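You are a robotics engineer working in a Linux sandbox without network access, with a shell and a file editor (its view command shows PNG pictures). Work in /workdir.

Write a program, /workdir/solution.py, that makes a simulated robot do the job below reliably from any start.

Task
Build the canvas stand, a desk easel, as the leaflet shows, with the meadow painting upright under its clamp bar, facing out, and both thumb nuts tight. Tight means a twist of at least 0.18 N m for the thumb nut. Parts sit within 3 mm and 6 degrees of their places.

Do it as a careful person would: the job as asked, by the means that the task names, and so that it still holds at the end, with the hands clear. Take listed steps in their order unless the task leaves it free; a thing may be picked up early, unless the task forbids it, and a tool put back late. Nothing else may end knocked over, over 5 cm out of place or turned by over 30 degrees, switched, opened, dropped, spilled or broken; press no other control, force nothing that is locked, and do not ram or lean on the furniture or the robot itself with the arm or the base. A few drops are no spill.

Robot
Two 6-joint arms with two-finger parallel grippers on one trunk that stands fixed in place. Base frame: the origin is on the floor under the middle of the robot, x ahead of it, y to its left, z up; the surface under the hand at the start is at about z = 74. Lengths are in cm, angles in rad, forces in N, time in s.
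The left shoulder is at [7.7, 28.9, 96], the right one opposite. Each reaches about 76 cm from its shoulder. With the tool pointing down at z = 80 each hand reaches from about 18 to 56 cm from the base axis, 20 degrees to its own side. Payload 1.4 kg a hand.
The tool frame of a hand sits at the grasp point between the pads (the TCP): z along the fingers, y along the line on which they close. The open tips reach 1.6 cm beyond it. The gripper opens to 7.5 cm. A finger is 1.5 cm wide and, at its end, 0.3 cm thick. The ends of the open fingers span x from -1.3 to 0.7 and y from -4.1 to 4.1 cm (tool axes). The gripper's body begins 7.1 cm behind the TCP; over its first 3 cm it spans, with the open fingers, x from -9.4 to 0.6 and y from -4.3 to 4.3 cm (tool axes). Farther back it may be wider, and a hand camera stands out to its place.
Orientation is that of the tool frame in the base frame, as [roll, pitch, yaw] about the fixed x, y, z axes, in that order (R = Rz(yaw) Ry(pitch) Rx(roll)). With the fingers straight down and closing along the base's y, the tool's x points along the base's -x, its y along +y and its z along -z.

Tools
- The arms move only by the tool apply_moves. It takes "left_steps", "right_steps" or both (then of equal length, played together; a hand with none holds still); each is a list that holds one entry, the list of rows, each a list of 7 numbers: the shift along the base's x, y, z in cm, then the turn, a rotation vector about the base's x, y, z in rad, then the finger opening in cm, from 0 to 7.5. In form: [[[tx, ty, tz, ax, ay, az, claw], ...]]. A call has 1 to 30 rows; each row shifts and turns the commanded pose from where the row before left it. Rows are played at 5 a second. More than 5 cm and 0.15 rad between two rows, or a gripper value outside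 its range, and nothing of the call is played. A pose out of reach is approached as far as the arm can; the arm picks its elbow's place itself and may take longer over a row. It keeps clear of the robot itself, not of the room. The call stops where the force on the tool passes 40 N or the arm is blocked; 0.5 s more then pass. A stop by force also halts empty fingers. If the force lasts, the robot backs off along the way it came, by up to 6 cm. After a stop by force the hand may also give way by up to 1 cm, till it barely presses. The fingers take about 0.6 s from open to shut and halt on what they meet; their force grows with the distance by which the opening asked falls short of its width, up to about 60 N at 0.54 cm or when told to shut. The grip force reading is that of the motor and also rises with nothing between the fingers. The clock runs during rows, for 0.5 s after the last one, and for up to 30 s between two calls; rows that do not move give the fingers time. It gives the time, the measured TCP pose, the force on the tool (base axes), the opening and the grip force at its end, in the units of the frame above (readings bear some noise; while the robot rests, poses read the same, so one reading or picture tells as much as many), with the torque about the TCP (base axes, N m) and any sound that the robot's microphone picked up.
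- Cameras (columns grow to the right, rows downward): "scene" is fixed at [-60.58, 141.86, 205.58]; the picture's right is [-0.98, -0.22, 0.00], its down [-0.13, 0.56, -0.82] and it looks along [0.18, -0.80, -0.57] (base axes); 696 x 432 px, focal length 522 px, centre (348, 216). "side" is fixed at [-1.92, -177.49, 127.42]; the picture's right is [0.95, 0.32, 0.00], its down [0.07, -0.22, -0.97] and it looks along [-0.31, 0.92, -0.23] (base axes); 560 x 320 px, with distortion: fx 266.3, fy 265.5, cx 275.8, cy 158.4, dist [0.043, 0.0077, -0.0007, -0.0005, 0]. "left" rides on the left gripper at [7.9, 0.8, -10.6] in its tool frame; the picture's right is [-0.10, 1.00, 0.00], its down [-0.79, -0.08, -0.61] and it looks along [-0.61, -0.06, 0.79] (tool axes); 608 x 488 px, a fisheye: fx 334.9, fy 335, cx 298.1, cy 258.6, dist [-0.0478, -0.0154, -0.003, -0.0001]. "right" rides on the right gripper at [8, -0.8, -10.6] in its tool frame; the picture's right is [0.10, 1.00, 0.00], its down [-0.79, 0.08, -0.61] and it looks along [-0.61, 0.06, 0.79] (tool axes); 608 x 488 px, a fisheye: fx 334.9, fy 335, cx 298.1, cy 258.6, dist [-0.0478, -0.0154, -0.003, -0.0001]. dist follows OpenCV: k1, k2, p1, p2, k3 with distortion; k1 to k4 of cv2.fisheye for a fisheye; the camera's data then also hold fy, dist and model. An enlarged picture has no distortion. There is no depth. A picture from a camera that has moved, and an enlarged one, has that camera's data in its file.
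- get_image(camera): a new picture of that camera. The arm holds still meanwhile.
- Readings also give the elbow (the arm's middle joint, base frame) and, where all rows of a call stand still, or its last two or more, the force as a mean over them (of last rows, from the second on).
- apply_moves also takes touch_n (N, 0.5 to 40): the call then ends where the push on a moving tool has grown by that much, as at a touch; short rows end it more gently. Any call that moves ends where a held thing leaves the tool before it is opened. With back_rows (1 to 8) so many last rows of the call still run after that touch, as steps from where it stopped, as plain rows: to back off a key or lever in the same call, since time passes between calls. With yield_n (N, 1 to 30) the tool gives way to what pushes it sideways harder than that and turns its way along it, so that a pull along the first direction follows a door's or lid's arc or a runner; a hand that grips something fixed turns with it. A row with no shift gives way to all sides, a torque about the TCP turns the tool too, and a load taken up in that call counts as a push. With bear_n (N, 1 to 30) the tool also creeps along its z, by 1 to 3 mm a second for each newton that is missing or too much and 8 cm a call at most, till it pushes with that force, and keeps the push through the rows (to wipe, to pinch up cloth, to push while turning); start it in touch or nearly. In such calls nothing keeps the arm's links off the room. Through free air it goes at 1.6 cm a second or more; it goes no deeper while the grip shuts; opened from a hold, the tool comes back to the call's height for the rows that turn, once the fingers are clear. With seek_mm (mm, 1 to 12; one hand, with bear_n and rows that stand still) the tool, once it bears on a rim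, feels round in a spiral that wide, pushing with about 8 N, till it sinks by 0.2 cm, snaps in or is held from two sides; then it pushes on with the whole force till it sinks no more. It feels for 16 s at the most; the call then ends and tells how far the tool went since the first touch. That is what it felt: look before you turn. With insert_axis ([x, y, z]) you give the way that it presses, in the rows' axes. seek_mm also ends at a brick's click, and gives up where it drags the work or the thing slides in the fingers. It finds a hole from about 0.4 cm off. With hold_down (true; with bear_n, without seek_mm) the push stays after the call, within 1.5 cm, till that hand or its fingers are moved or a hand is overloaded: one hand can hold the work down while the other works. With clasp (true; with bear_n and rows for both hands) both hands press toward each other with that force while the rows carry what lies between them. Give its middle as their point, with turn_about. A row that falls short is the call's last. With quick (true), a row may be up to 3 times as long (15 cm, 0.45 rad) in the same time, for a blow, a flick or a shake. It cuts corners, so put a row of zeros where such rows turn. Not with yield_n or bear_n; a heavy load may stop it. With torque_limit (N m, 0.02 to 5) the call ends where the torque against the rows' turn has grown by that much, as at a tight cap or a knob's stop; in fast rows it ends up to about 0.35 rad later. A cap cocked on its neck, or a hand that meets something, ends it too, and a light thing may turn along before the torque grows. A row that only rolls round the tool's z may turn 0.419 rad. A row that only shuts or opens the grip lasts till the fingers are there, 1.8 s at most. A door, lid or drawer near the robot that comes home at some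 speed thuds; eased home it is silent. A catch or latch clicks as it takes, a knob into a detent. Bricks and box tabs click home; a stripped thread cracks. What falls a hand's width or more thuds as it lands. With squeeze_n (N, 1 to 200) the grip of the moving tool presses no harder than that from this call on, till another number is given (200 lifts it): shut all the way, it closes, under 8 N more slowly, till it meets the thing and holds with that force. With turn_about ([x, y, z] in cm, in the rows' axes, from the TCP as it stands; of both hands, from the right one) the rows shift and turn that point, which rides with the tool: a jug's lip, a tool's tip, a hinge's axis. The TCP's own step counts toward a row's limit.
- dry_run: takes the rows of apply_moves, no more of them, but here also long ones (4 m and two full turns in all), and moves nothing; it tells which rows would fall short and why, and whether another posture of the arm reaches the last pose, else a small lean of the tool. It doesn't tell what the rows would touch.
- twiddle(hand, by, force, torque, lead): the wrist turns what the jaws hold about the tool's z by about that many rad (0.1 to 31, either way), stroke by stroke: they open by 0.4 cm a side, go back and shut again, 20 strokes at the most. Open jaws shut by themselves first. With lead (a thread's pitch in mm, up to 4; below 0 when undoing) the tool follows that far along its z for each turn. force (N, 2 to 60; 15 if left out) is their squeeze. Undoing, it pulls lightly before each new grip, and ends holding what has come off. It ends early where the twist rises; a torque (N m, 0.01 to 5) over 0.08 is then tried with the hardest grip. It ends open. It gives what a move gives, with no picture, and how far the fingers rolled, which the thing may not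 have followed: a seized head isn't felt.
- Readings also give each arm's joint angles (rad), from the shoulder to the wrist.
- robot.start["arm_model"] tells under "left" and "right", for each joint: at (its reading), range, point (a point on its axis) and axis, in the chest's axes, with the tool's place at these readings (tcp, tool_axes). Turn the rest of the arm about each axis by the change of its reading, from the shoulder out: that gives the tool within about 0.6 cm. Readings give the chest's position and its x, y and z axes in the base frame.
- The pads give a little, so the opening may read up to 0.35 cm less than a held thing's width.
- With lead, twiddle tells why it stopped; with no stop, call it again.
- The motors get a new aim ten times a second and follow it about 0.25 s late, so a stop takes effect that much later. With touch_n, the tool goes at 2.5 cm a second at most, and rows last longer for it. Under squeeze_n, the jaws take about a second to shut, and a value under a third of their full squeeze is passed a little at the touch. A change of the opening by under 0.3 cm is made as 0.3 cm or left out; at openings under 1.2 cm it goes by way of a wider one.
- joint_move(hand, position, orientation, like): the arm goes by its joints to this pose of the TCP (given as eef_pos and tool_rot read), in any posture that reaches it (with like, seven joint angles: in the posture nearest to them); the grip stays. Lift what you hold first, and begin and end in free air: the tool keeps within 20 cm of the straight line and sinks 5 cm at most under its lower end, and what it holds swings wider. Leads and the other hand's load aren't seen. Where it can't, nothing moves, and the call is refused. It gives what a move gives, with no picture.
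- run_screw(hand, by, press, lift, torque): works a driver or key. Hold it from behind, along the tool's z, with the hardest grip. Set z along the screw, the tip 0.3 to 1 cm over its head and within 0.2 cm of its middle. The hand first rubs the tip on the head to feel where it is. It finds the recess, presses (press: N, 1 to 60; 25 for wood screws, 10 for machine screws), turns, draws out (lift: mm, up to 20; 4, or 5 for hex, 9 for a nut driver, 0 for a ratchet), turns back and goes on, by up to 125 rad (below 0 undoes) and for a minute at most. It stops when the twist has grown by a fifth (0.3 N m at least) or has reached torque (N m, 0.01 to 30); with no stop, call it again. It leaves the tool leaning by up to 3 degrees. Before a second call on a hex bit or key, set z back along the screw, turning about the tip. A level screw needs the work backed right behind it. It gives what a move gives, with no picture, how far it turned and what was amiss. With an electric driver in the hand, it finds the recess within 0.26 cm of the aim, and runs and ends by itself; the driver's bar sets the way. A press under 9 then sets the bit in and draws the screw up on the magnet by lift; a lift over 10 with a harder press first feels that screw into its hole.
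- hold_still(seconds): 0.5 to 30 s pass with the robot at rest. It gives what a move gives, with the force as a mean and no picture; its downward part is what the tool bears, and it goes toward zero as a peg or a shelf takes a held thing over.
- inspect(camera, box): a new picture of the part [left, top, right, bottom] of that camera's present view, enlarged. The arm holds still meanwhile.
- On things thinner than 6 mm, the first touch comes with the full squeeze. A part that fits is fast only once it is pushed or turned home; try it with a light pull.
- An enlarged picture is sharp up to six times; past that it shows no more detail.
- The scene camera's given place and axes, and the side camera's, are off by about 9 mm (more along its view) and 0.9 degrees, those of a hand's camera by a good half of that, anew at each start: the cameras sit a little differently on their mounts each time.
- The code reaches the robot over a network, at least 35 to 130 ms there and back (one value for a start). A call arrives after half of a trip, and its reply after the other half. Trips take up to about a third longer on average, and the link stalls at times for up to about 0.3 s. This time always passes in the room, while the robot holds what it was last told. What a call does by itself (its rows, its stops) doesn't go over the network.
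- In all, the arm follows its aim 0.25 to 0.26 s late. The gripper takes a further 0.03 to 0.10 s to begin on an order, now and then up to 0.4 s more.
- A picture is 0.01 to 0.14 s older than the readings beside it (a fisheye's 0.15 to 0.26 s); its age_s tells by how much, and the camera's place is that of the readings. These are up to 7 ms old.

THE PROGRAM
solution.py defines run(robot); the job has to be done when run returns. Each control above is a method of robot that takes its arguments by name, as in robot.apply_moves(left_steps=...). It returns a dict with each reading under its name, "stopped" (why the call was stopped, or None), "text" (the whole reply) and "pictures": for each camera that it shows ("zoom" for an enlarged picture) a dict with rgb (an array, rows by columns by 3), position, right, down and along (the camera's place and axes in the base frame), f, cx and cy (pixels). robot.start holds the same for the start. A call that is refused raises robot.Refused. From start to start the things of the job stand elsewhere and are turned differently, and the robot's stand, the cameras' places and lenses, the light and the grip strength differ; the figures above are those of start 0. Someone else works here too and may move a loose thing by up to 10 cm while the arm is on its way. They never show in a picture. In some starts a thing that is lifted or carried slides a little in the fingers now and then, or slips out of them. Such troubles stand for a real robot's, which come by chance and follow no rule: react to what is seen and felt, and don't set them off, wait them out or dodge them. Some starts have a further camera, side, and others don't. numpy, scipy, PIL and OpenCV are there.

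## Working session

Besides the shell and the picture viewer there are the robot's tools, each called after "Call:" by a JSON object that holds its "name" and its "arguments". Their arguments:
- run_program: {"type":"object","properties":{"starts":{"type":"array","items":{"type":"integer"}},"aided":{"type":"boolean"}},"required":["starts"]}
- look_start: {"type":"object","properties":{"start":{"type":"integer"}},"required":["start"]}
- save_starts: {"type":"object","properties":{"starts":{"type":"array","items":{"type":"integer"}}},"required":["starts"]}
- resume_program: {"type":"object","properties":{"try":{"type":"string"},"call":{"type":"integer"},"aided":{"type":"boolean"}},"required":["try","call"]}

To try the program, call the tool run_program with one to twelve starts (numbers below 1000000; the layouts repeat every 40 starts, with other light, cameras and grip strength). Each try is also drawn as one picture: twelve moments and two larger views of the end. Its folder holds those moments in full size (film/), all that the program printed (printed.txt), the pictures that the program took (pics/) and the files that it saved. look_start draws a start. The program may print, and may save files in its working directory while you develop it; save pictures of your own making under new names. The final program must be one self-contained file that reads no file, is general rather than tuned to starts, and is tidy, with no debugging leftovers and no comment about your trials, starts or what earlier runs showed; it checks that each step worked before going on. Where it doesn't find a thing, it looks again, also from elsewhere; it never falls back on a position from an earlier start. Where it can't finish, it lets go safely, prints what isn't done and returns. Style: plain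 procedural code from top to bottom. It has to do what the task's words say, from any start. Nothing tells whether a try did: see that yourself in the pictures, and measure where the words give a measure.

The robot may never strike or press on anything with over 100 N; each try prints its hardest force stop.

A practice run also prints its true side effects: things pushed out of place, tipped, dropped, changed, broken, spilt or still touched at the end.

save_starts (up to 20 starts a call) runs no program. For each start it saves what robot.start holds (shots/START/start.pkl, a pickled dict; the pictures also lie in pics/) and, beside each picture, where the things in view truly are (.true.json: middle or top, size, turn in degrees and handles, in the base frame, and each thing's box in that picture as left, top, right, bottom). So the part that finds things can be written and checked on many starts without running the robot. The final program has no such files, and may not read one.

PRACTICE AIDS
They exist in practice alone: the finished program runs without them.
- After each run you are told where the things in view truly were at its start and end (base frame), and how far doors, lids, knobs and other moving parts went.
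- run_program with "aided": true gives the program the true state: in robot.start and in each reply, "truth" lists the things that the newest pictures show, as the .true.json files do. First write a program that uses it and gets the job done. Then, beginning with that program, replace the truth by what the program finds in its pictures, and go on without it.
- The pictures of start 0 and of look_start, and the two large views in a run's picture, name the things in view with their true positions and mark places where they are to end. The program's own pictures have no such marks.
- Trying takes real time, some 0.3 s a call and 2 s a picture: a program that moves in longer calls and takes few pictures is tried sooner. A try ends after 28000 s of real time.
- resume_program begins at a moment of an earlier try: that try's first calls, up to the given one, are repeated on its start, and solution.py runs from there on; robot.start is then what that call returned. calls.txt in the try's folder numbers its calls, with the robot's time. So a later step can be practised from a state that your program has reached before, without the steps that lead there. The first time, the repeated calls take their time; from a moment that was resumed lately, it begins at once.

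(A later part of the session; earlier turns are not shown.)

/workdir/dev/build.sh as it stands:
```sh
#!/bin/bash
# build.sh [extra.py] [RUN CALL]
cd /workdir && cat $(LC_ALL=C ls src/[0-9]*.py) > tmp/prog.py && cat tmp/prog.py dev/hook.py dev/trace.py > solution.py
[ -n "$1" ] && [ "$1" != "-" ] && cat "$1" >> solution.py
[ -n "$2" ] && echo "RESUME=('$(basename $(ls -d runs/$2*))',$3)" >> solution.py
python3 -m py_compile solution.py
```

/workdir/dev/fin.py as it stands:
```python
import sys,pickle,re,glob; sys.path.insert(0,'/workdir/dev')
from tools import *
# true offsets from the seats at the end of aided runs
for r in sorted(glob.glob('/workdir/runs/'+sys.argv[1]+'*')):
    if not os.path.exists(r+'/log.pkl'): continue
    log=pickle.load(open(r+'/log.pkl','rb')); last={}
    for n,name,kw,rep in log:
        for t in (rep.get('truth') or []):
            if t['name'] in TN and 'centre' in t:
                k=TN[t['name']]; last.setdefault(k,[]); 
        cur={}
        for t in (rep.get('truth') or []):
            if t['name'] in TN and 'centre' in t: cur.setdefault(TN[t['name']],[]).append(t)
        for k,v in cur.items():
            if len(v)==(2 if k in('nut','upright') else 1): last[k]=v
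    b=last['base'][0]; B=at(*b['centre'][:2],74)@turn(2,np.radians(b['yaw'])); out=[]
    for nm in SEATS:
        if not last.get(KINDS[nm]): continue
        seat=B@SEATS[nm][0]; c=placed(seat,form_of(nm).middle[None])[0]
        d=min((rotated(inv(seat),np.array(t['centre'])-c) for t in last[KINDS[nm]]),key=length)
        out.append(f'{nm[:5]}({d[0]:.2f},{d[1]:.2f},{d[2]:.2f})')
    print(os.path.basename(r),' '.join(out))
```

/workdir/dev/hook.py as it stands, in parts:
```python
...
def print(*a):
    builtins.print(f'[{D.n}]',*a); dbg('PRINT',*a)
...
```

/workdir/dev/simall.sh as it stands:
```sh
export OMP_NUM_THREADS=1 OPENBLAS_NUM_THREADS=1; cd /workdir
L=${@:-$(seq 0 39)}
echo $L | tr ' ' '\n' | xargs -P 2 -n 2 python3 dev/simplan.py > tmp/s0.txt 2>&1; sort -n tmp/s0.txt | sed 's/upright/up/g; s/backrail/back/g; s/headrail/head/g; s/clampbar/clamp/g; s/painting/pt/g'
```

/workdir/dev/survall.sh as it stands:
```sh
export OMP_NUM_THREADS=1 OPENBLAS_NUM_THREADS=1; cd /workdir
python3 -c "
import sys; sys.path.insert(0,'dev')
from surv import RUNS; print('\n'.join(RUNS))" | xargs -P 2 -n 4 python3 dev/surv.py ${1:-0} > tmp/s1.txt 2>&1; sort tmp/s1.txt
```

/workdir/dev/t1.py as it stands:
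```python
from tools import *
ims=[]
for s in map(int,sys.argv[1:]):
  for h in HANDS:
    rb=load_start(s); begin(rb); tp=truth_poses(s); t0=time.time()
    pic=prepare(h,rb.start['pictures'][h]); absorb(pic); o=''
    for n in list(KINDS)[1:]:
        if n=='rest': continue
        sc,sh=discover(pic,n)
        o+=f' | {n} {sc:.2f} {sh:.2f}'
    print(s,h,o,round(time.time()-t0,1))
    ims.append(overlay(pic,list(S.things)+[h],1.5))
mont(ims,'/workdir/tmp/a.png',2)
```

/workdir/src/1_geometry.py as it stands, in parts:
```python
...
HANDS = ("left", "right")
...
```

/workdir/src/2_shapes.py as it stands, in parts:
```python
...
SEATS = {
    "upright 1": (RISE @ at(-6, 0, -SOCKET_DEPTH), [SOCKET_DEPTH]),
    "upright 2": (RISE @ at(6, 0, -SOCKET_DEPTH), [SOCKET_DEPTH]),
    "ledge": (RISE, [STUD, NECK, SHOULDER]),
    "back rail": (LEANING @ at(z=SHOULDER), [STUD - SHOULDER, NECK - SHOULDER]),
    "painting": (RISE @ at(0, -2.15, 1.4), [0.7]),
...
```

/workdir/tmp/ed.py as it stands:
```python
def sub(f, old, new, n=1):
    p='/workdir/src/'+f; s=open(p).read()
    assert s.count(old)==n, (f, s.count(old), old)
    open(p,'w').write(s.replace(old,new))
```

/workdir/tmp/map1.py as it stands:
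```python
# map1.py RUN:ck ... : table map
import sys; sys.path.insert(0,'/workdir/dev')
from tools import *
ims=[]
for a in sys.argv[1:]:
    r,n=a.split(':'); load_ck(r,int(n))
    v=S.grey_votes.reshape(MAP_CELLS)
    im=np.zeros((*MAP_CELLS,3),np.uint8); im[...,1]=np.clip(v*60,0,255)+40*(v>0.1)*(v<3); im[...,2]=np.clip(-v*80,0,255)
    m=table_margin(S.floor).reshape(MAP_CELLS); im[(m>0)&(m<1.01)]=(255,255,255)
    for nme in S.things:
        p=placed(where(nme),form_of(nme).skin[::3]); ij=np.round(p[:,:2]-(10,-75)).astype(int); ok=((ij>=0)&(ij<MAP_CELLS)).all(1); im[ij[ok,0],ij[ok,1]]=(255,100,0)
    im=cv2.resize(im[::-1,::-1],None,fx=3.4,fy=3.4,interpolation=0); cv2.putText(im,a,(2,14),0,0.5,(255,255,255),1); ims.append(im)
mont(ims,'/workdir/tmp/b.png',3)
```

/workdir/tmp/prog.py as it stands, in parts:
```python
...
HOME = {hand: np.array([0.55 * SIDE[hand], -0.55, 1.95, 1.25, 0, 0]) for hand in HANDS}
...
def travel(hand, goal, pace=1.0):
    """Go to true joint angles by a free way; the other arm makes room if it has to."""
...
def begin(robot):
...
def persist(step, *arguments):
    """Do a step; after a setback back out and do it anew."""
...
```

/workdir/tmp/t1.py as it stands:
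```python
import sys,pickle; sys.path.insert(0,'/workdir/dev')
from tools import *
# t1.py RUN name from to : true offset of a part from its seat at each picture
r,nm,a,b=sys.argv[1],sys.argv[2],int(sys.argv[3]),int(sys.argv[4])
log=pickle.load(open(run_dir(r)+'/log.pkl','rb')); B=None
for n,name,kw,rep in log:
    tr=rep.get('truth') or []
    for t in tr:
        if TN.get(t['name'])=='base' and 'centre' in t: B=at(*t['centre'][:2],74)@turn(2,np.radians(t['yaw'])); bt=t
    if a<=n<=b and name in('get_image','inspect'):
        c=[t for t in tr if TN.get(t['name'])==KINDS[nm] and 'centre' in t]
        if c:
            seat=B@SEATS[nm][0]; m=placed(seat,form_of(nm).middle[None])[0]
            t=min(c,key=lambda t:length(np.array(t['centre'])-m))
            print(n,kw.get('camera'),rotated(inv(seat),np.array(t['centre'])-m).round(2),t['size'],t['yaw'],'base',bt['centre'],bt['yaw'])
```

Call:
{"name": "run_program", "arguments": {"starts": [134,106,80,84,85,87,91,98,69,70], "aided": true}}

```text
start 134: the program ran to its end; ended at 1793 s after 912 calls; force stops 0; side effects: none; picture: runs/036_start134/film.png
truly, at the start (base frame, cm): easel base middle [51.2, -4.4, 77.2], turned -90.0 degrees; easel upright middle [43.8, 11.7, 74.6], turned -94.0 degrees; easel upright middle [41.4, 18.6, 74.6], turned -82.0 degrees; easel ledge middle [46.9, 44.3, 75.0], turned 151.0 degrees; back rail middle [35.9, -16.4, 74.9], turned -98.0 degrees; clamp bar middle [50.6, -27.4, 75.0], turned 180.0 degrees; head rail middle [45.5, -46.0, 74.6], turned -158.0 degrees; poppy meadow painting middle [69.5, -23.1, 81.3], turned -88.0 degrees; small brush cup middle [38.4, 32.4, 76.1], turned -20.0 degrees; thumb nut middle [69.5, -1.2, 74.7],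 turned -109.0 degrees; thumb nut middle [30.8, 5.3, 74.7], turned 15.0 degrees
truly, at the end (base frame, cm): easel base middle [40.1, 28.1, 77.2], turned 76.0 degrees; easel upright middle [34.3, 23.4, 88.0], turned -104.0 degrees; easel upright middle [37.2, 35.0, 88.0], turned -104.0 degrees; easel ledge middle [38.4, 28.5, 81.5], turned 76.0 degrees; back rail middle [35.4, 29.3, 89.3], turned -104.0 degrees; clamp bar middle [35.5, 29.2, 94.9], turned 76.0 degrees; head rail middle [33.7, 29.8, 97.6], turned 76.0 degrees; poppy meadow painting middle [37.9, 28.7, 88.4], turned 76.0 degrees; small brush cup middle [47.4, 34.0, 78.3], turned -127.0 degrees; thumb nut middle [34.9, 35.6, 98.9], turned 113.0 degrees; thumb nut middle [32.0, 23.9, 98.9], turned 50.0 degrees
[94] Setback: the base is not where it was.
[691] The nut 1 is tightened to about 0.32 N m.
[701] Setback: the nut 2 left the fingers.
[748] Setback: the nut 2 left the fingers.
[860] The nut 2 is tightened to about 0.36 N m.
[912] The stand is built.
calls 912 clock 1792.7 real 2384

start 106: the program ran to its end; ended at 1385 s after 749 calls; force stops 0; side effects: none; picture: runs/036_start106/film.png
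truly, at the start (base frame, cm): easel base middle [55.3, 6.0, 77.2], turned 176.0 degrees; easel upright middle [54.6, 20.1, 74.6], turned -102.0 degrees; easel upright middle [46.2, 28.2, 74.6], turned -88.0 degrees; easel ledge middle [45.9, 40.8, 75.0], turned 175.0 degrees; back rail middle [55.8, -33.2, 74.9], turned -179.0 degrees; clamp bar middle [52.9, -12.3, 75.0], turned -26.0 degrees; head rail middle [46.6, -25.8, 74.6], turned 4.0 degrees; poppy meadow painting middle [67.7, -17.1, 81.3], turned -73.0 degrees; small brush cup middle [39.0, 19.9, 76.1], turned -90.0 degrees; thumb nut middle [36.7, 8.8, 74.7], turned 112.0 degrees; thumb nut middle [38.2, -6.8, 74.7], turned -133.0 degrees
truly, at the end (base frame, cm): easel base middle [45.2, -19.5, 77.2], turned 114.0 degrees; easel upright middle [43.6, -26.7, 88.0], turned 114.0 degrees; easel upright middle [38.7, -15.9, 88.0], turned 114.0 degrees; easel ledge middle [43.6, -20.2, 81.5], turned 114.0 degrees; back rail middle [40.8, -21.5, 89.3], turned -66.0 degrees; clamp bar middle [40.9, -21.4, 94.9], turned 114.0 degrees; head rail middle [39.1, -22.2, 97.6], turned -66.0 degrees; poppy meadow painting middle [43.1, -20.5, 88.4], turned 114.0 degrees; small brush cup middle [47.3, -10.4, 78.3], turned -95.0 degrees; thumb nut middle [36.5, -16.9, 98.9], turned 122.0 degrees; thumb nut middle [41.4, -27.7, 98.9], turned 36.0 degrees
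[279] Setback: the back rail left the fingers.
[597] The nut 1 is tightened to about 0.33 N m.
[705] The nut 2 is tightened to about 0.31 N m.
[749] The stand is built.
calls 749 clock 1384.7 real 1827

start 80: the program ran to its end; ended at 1732 s after 939 calls; force stops 0; side effects: none; picture: runs/036_start80/film.png
truly, at the start (base frame, cm): easel base middle [54.0, -8.5, 77.2], turned -92.0 degrees; easel upright middle [38.0, 9.1, 74.6], turned -107.0 degrees; easel upright middle [36.2, 18.5, 74.6], turned -86.0 degrees; easel ledge middle [37.1, 25.5, 75.0], turned -5.0 degrees; back rail middle [31.3, -21.7, 74.9], turned -67.0 degrees; clamp bar middle [28.9, -45.2, 75.0], turned -11.0 degrees; head rail middle [42.2, -34.9, 74.6], turned -15.0 degrees; poppy meadow painting middle [56.7, -31.8, 81.3], turned -100.0 degrees; small brush cup middle [44.5, 45.2, 76.1], turned 178.0 degrees; thumb nut middle [32.8, -1.1, 74.7], turned -120.0 degrees; thumb nut middle [21.7, -22.9, 74.7], turned -69.0 degrees; leaflet middle [65.3, 27.4, 87.3], turned -79.0 degrees; canvas rest middle [56.7, -31.8, 75.4], turned -100.0 degrees
truly, at the end (base frame, cm): easel base middle [41.2, -15.4, 77.2], turned 114.0 degrees; easel upright middle [39.6, -22.7, 88.0], turned -66.0 degrees; easel upright middle [34.7, -11.7, 88.0], turned -66.0 degrees; easel ledge middle [39.7, -16.1, 81.5], turned 114.0 degrees; back rail middle [36.8, -17.4, 89.3], turned 114.0 degrees; clamp bar middle [36.9, -17.4, 94.9], turned 114.0 degrees; head rail middle [35.1, -18.1, 97.6], turned -66.0 degrees; poppy meadow painting middle [39.1, -16.4, 88.4], turned 114.0 degrees; small brush cup middle [43.3, -6.3, 78.3], turned 33.0 degrees; thumb nut middle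 [37.5, -23.7, 98.9], turned 134.0 degrees; thumb nut middle [32.5, -12.7, 98.9], turned 88.0 degrees
[647] The nut 1 is tightened to about 0.34 N m.
[660] Setback: the nut 2 left the fingers.
[890] The nut 2 is tightened to about 0.34 N m.
[939] The stand is built.
calls 939 clock 1732.3 real 2311

start 84: the program ran to its end; ended at 1476 s after 783 calls; force stops 0; side effects: none; picture: runs/036_start84/film.png
truly, at the start (base frame, cm): easel base middle [54.1, -7.6, 77.2], turned 84.0 degrees; easel upright middle [39.3, 8.7, 74.6], turned -97.0 degrees; easel upright middle [38.7, 17.8, 74.6], turned -95.0 degrees; easel ledge middle [41.9, 26.3, 75.0], turned 5.0 degrees; back rail middle [30.8, -47.8, 74.9], turned -42.0 degrees; clamp bar middle [33.2, -25.8, 75.0], turned -163.0 degrees; head rail middle [34.3, -35.5, 74.6], turned -3.0 degrees; poppy meadow painting middle [55.5, -34.1, 81.3], turned -64.0 degrees; small brush cup middle [42.0, 40.3, 76.1], turned 2.0 degrees; thumb nut middle [31.9, -17.4, 74.7], turned 97.0 degrees; thumb nut middle [32.3, -7.6, 74.7], turned 28.0 degrees; canvas rest middle [55.5, -34.1, 75.4], turned -64.0 degrees
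truly, at the end (base frame, cm): easel base middle [46.4, -10.8, 77.2], turned 114.0 degrees; easel upright middle [44.8, -18.0, 88.0], turned -67.0 degrees; easel upright middle [40.0, -7.1, 88.0], turned -66.0 degrees; easel ledge middle [44.9, -11.5, 81.5], turned 114.0 degrees; back rail middle [42.1, -12.7, 89.3], turned -66.0 degrees; clamp bar middle [42.2, -12.7, 94.9], turned 114.0 degrees; head rail middle [40.4, -13.4, 97.6], turned -66.0 degrees; poppy meadow painting middle [44.3, -11.5, 88.4], turned 114.0 degrees; small brush cup middle [48.6, -1.6, 78.3], turned -40.0 degrees; thumb nut middle [37.9, -8.1, 98.9], turned -54.0 degrees; thumb nut middle [42.7, -18.9, 98.9], turned 179.0 degrees; canvas rest middle [55.5, -34.1, 75.4], turned -64.0 degrees
[596] The nut 1 is tightened to about 0.38 N m.
[721] The nut 2 is tightened to about 0.36 N m.
[783] The stand is built.
calls 783 clock 1476.0 real 2112

start 85: the program ran to its end; ended at 2130 s after 1235 calls; force stops 0; side effects: none; picture: runs/036_start85/film.png
truly, at the start (base frame, cm): easel base middle [50.6, -4.4, 77.2], turned 97.0 degrees; easel upright middle [45.9, 11.9, 74.6], turned -85.0 degrees; easel upright middle [53.5, 17.0, 74.6], turned -90.0 degrees; easel ledge middle [43.1, 35.7, 75.0], turned 91.0 degrees; back rail middle [50.9, -20.3, 74.9], turned -2.0 degrees; clamp bar middle [52.2, -31.1, 75.0], turned 179.0 degrees; head rail middle [53.0, -50.1, 74.6], turned -23.0 degrees; poppy meadow painting middle [73.0, -20.8, 81.3], turned -119.0 degrees; small brush cup middle [56.1, 21.8, 76.1], turned 101.0 degrees; thumb nut middle [36.5, 6.2, 74.7], turned 164.0 degrees; thumb nut middle [34.9, 22.9, 74.7], turned -146.0 degrees
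truly, at the end (base frame, cm): easel base middle [51.1, -10.4, 77.2], turned 109.0 degrees; easel upright middle [48.8, -17.5, 88.0], turned -71.0 degrees; easel upright middle [45.0, -6.2, 88.0], turned -72.0 degrees; easel ledge middle [49.5, -11.0, 81.5], turned 109.0 degrees; back rail middle [46.6, -12.0, 89.3], turned -71.0 degrees; clamp bar middle [46.7, -12.0, 94.9], turned 109.0 degrees; head rail middle [44.8, -12.6, 97.6], turned 109.0 degrees; poppy meadow painting middle [48.9, -11.2, 88.4], turned 109.0 degrees; small brush cup middle [54.1, -1.5, 78.3], turned -2.0 degrees; thumb nut middle [46.6, -18.3, 98.9], turned 86.0 degrees; thumb nut middle [42.8, -7.0, 98.9], turned -169.0 degrees
[421] Setback: the painting is not on its place.
[849] The nut 1 is tightened to about 0.32 N m.
[872] Setback: the nut 2 left the fingers.
[1190] The nut 2 is tightened to about 0.39 N m.
[1235] The stand is built.
calls 1235 clock 2129.8 real 2827

start 87: the program ran to its end; ended at 1273 s after 718 calls; force stops 0; side effects: none; picture: runs/036_start87/film.png
truly, at the start (base frame, cm): easel base middle [47.7, -0.1, 77.2], turned -95.0 degrees; easel upright middle [49.9, 16.2, 74.6], turned -92.0 degrees; easel upright middle [45.2, 22.3, 74.6], turned -82.0 degrees; easel ledge middle [40.4, 33.5, 75.0], turned 158.0 degrees; back rail middle [50.5, -17.3, 74.9], turned 0.0 degrees; clamp bar middle [43.7, -26.5, 75.0], turned 4.0 degrees; head rail middle [46.6, -43.1, 74.6], turned 0.0 degrees; poppy meadow painting middle [59.4, -30.5, 81.3], turned -53.0 degrees; small brush cup middle [58.0, 35.3, 76.1], turned -82.0 degrees; thumb nut middle [28.9, -17.1, 74.7], turned -177.0 degrees; thumb nut middle [32.3, 16.3, 74.7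], turned -174.0 degrees; canvas rest middle [59.4, -30.5, 75.4], turned -53.0 degrees
truly, at the end (base frame, cm): easel base middle [39.9, -9.4, 77.2], turned 105.0 degrees; easel upright middle [37.3, -16.3, 88.0], turned -75.0 degrees; easel upright middle [34.1, -4.9, 88.0], turned -75.0 degrees; easel ledge middle [38.3, -9.9, 81.5], turned 105.0 degrees; back rail middle [35.3, -10.7, 89.3], turned 105.0 degrees; clamp bar middle [35.4, -10.7, 94.9], turned 105.0 degrees; head rail middle [33.5, -11.2, 97.6], turned 105.0 degrees; poppy meadow painting middle [37.7, -10.0, 88.4], turned 105.0 degrees; small brush cup middle [43.4, -0.6, 78.3], turned -167.0 degrees; thumb nut middle [31.8, -5.5, 98.9], turned -45.0 degrees; thumb nut middle [35.0, -17.0, 98.9], turned -23.0 degrees
[202] Setback: the ledge is not where it was.
[554] The nut 1 is tightened to about 0.38 N m.
[673] The nut 2 is tightened to about 0.34 N m.
[718] The stand is built.
calls 718 clock 1272.9 real 1788

start 91: the program ran to its end; ended at 1492 s after 858 calls; force stops 0; side effects: none; picture: runs/036_start91/film.png
truly, at the start (base frame, cm): easel base middle [45.2, 0.7, 77.2], turned -87.0 degrees; easel upright middle [44.0, 17.7, 74.6], turned -91.0 degrees; easel upright middle [43.5, 22.0, 74.6], turned -90.0 degrees; easel ledge middle [47.0, 34.3, 75.0], turned -53.0 degrees; back rail middle [30.2, 2.3, 74.9], turned -91.0 degrees; clamp bar middle [38.3, -21.0, 75.0], turned -4.0 degrees; head rail middle [36.1, -34.1, 74.6], turned -119.0 degrees; poppy meadow painting middle [52.5, -26.5, 81.3], turned -82.0 degrees; small brush cup middle [32.8, 34.3, 76.1], turned 137.0 degrees; thumb nut middle [27.5, 19.4, 74.7], turned 12.0 degrees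; thumb nut middle [60.5, -1.4, 74.7], turned -98.0 degrees; canvas rest middle [52.5, -26.5, 75.4], turned -82.0 degrees; leaflet middle [71.7, 22.8, 87.3], turned -89.0 degrees
truly, at the end (base frame, cm): easel base middle [37.9, -28.0, 77.2], turned 97.0 degrees; easel upright middle [34.2, -34.4, 88.0], turned 97.0 degrees; easel upright middle [32.8, -22.6, 88.0], turned -83.0 degrees; easel ledge middle [36.2, -28.2, 81.5], turned 97.0 degrees; back rail middle [33.2, -28.5, 89.3], turned -83.0 degrees; clamp bar middle [33.3, -28.5, 94.9], turned 97.0 degrees; head rail middle [31.3, -28.7, 97.6], turned 97.0 degrees; poppy meadow painting middle [35.7, -28.3, 88.4], turned 97.0 degrees; small brush cup middle [42.7, -19.9, 78.3], turned 107.0 degrees; thumb nut middle [30.5, -22.9, 98.9], turned 60.0 degrees; thumb nut middle [31.9, -34.7, 98.9], turned 139.0 degrees; canvas rest middle [52.1, -26.6, 75.4], turned -82.0 degrees
[650] The nut 1 is tightened to about 0.32 N m.
[777] The nut 2 is tightened to about 0.34 N m.
[858] The stand is built.
calls 858 clock 1492.1 real 2102

start 98: the program ran to its end; ended at 879 s after 442 calls; force stops 0; side effects: none; picture: runs/036_start98/film.png
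truly, at the start (base frame, cm): easel base middle [56.7, -10.2, 77.2], turned -172.0 degrees; easel upright middle [41.9, 6.8, 74.6], turned -77.0 degrees; easel upright middle [37.1, 15.6, 74.6], turned -100.0 degrees; easel ledge middle [40.8, 23.6, 75.0], turned 2.0 degrees; back rail middle [34.9, -17.7, 74.9], turned -172.0 degrees; clamp bar middle [39.6, -28.3, 75.0], turned 177.0 degrees; head rail middle [40.4, -46.7, 74.6], turned 146.0 degrees; poppy meadow painting middle [60.4, -33.4, 81.3], turned -63.0 degrees; small brush cup middle [30.4, 31.3, 76.1], turned -100.0 degrees; thumb nut middle [30.1, -7.4, 74.7], turned -146.0 degrees; thumb nut middle [28.3, -25.7, 74.7], turned 167.0 degrees; canvas rest middle [60.4, -33.4, 75.4], turned -63.0 degrees
truly, at the end (base frame, cm): easel base middle [47.5, 27.6, 77.2], turned 65.0 degrees; easel upright middle [41.0, 24.0, 88.0], turned -115.0 degrees; easel upright middle [46.1, 34.9, 88.0], turned 65.0 degrees; easel ledge middle [46.0, 28.3, 81.5], turned 65.0 degrees; back rail middle [34.9, -17.7, 74.9], turned -172.0 degrees; clamp bar middle [39.6, -28.3, 75.0], turned 177.0 degrees; head rail middle [40.4, -46.7, 74.6], turned 146.0 degrees; poppy meadow painting middle [60.4, -33.4, 81.3], turned -63.0 degrees; small brush cup middle [30.4, 31.3, 76.1], turned -100.0 degrees; thumb nut middle [30.1, -7.4, 74.7], turned -146.0 degrees; thumb nut middle [28.3, -25.7, 74.7], turned 167.0 degrees
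[256] Setback: the ledge is not where it was.
[365] Setback: the ledge is not on its place.
[419] Setback: the ledge is out of reach.
[440] Setback: the ledge is out of reach.
[440] Setback: the ledge is out of reach.
[440] Setback: the ledge is out of reach.
[440] Setback: the ledge is out of reach.
[440] Giving up: there were too many setbacks.
[442] Not done: ledge, back rail, painting, clamp bar, head rail, nut 1, nut 2, cup.
calls 442 clock 879.2 real 1120

start 69: the program ran to its end; ended at 2250 s after 1535 calls; force stops 0; side effects: ez clamp is still touched; picture: runs/036_start69/film.png
truly, at the start (base frame, cm): easel base middle [56.1, 0.4, 77.2], turned -94.0 degrees; easel upright middle [53.8, 17.7, 74.6], turned -87.0 degrees; easel upright middle [50.4, 22.7, 74.6], turned -91.0 degrees; easel ledge middle [49.8, 31.6, 75.0], turned 161.0 degrees; back rail middle [43.2, -18.5, 74.9], turned -15.0 degrees; clamp bar middle [57.9, -31.1, 75.0], turned 109.0 degrees; head rail middle [45.8, -31.3, 74.6], turned -69.0 degrees; poppy meadow painting middle [73.9, -12.6, 81.3], turned -114.0 degrees; small brush cup middle [62.6, 43.0, 76.1], turned 57.0 degrees; thumb nut middle [38.6, 13.1, 74.7], turned 148.0 degrees; thumb nut middle [40.3, -9.3, 74.7], turned 160.0 degrees
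truly, at the end (base frame, cm): easel base middle [46.2, -8.5, 77.2], turned 74.0 degrees; easel upright middle [40.3, -12.9, 88.0], turned -106.0 degrees; easel upright middle [43.6, -1.4, 88.0], turned -106.0 degrees; easel ledge middle [44.5, -8.0, 81.5], turned 74.0 degrees; back rail middle [41.6, -7.0, 89.3], turned -106.0 degrees; clamp bar middle [24.6, 41.4, 102.9], turned 30.0 degrees; head rail middle [45.8, -31.3, 74.6], turned -69.0 degrees; poppy meadow painting middle [44.1, -7.0, 88.3], turned 74.0 degrees; small brush cup middle [62.6, 43.0, 76.1], turned 57.0 degrees; thumb nut middle [38.6, 13.1, 74.7], turned 148.0 degrees; thumb nut middle [40.9, -51.1, 74.7], turned 94.0 degrees
[118] Setback: the upright 1 is not where it was.
[344] Setback: the painting left the fingers.
[592] Setback: the clamp bar does not go onto its place.
[746] Setback: the clamp bar does not go onto its place.
[895] Setback: the clamp bar does not go onto its place.
[1052] Setback: the clamp bar does not go onto its place.
[1223] Setback: the clamp bar does not go onto its place.
[1379] Setback: the clamp bar does not go onto its place.
[1531] Setback: the clamp bar does not go onto its place.
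[1533] Giving up: there were too many setbacks.
[1533] Setback: no place was found for the clamp bar.
[1533] Setback: no place was found for the clamp bar.
[1533] Setback: no place was found for the clamp bar.
[1533] Setback: no place was found for the clamp bar.
[1533] Setback: no place was found for the clamp bar.
[1533] Setback: no place was found for the clamp bar.
[1533] Setback: no place was found for the clamp bar.
[1535] Not done: clamp bar, head rail, nut 1, nut 2, cup.
calls 1535 clock 2250.3 real 3668

start 70: the program ran to its end; ended at 1341 s after 750 calls; force stops 0; side effects: none; picture: runs/036_start70/film.png
truly, at the start (base frame, cm): easel base middle [46.7, -6.3, 77.2], turned -88.0 degrees; easel upright middle [42.7, 10.9, 74.6], turned -80.0 degrees; easel upright middle [48.5, 17.3, 74.6], turned -87.0 degrees; easel ledge middle [45.4, 24.8, 75.0], turned -9.0 degrees; back rail middle [42.0, -21.0, 74.9], turned 0.0 degrees; clamp bar middle [44.6, -27.9, 75.0], turned 8.0 degrees; head rail middle [42.6, -39.0, 74.6], turned -141.0 degrees; poppy meadow painting middle [61.3, -34.2, 81.3], turned -97.0 degrees; small brush cup middle [43.1, 37.5, 76.1], turned 68.0 degrees; thumb nut middle [30.2, -15.6, 74.7], turned -27.0 degrees; thumb nut middle [33.2, -0.7, 74.7], turned 30.0 degrees; canvas rest middle [61.3, -34.2, 75.4], turned -97.0 degrees
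truly, at the end (base frame, cm): easel base middle [47.3, -10.2, 77.2], turned 113.0 degrees; easel upright middle [45.5, -17.4, 88.0], turned -67.0 degrees; easel upright middle [40.8, -6.4, 88.0], turned -67.0 degrees; easel ledge middle [45.7, -10.8, 81.5], turned 113.0 degrees; back rail middle [42.8, -12.0, 89.3], turned -67.0 degrees; clamp bar middle [42.9, -12.0, 94.9], turned 113.0 degrees; head rail middle [41.1, -12.7, 97.6], turned 113.0 degrees; poppy meadow painting middle [45.1, -11.0, 88.4], turned 113.0 degrees; small brush cup middle [49.6, -1.0, 78.3], turned 15.0 degrees; thumb nut middle [38.7, -7.3, 98.9], turned -84.0 degrees; thumb nut middle [43.3, -18.3, 98.9], turned -103.0 degrees
[403] Setback: the clamp bar is not where it was.
[596] The nut 1 is tightened to about 0.38 N m.
[704] The nut 2 is tightened to about 0.34 N m.
[750] The stand is built.
calls 750 clock 1340.5 real 1893
```

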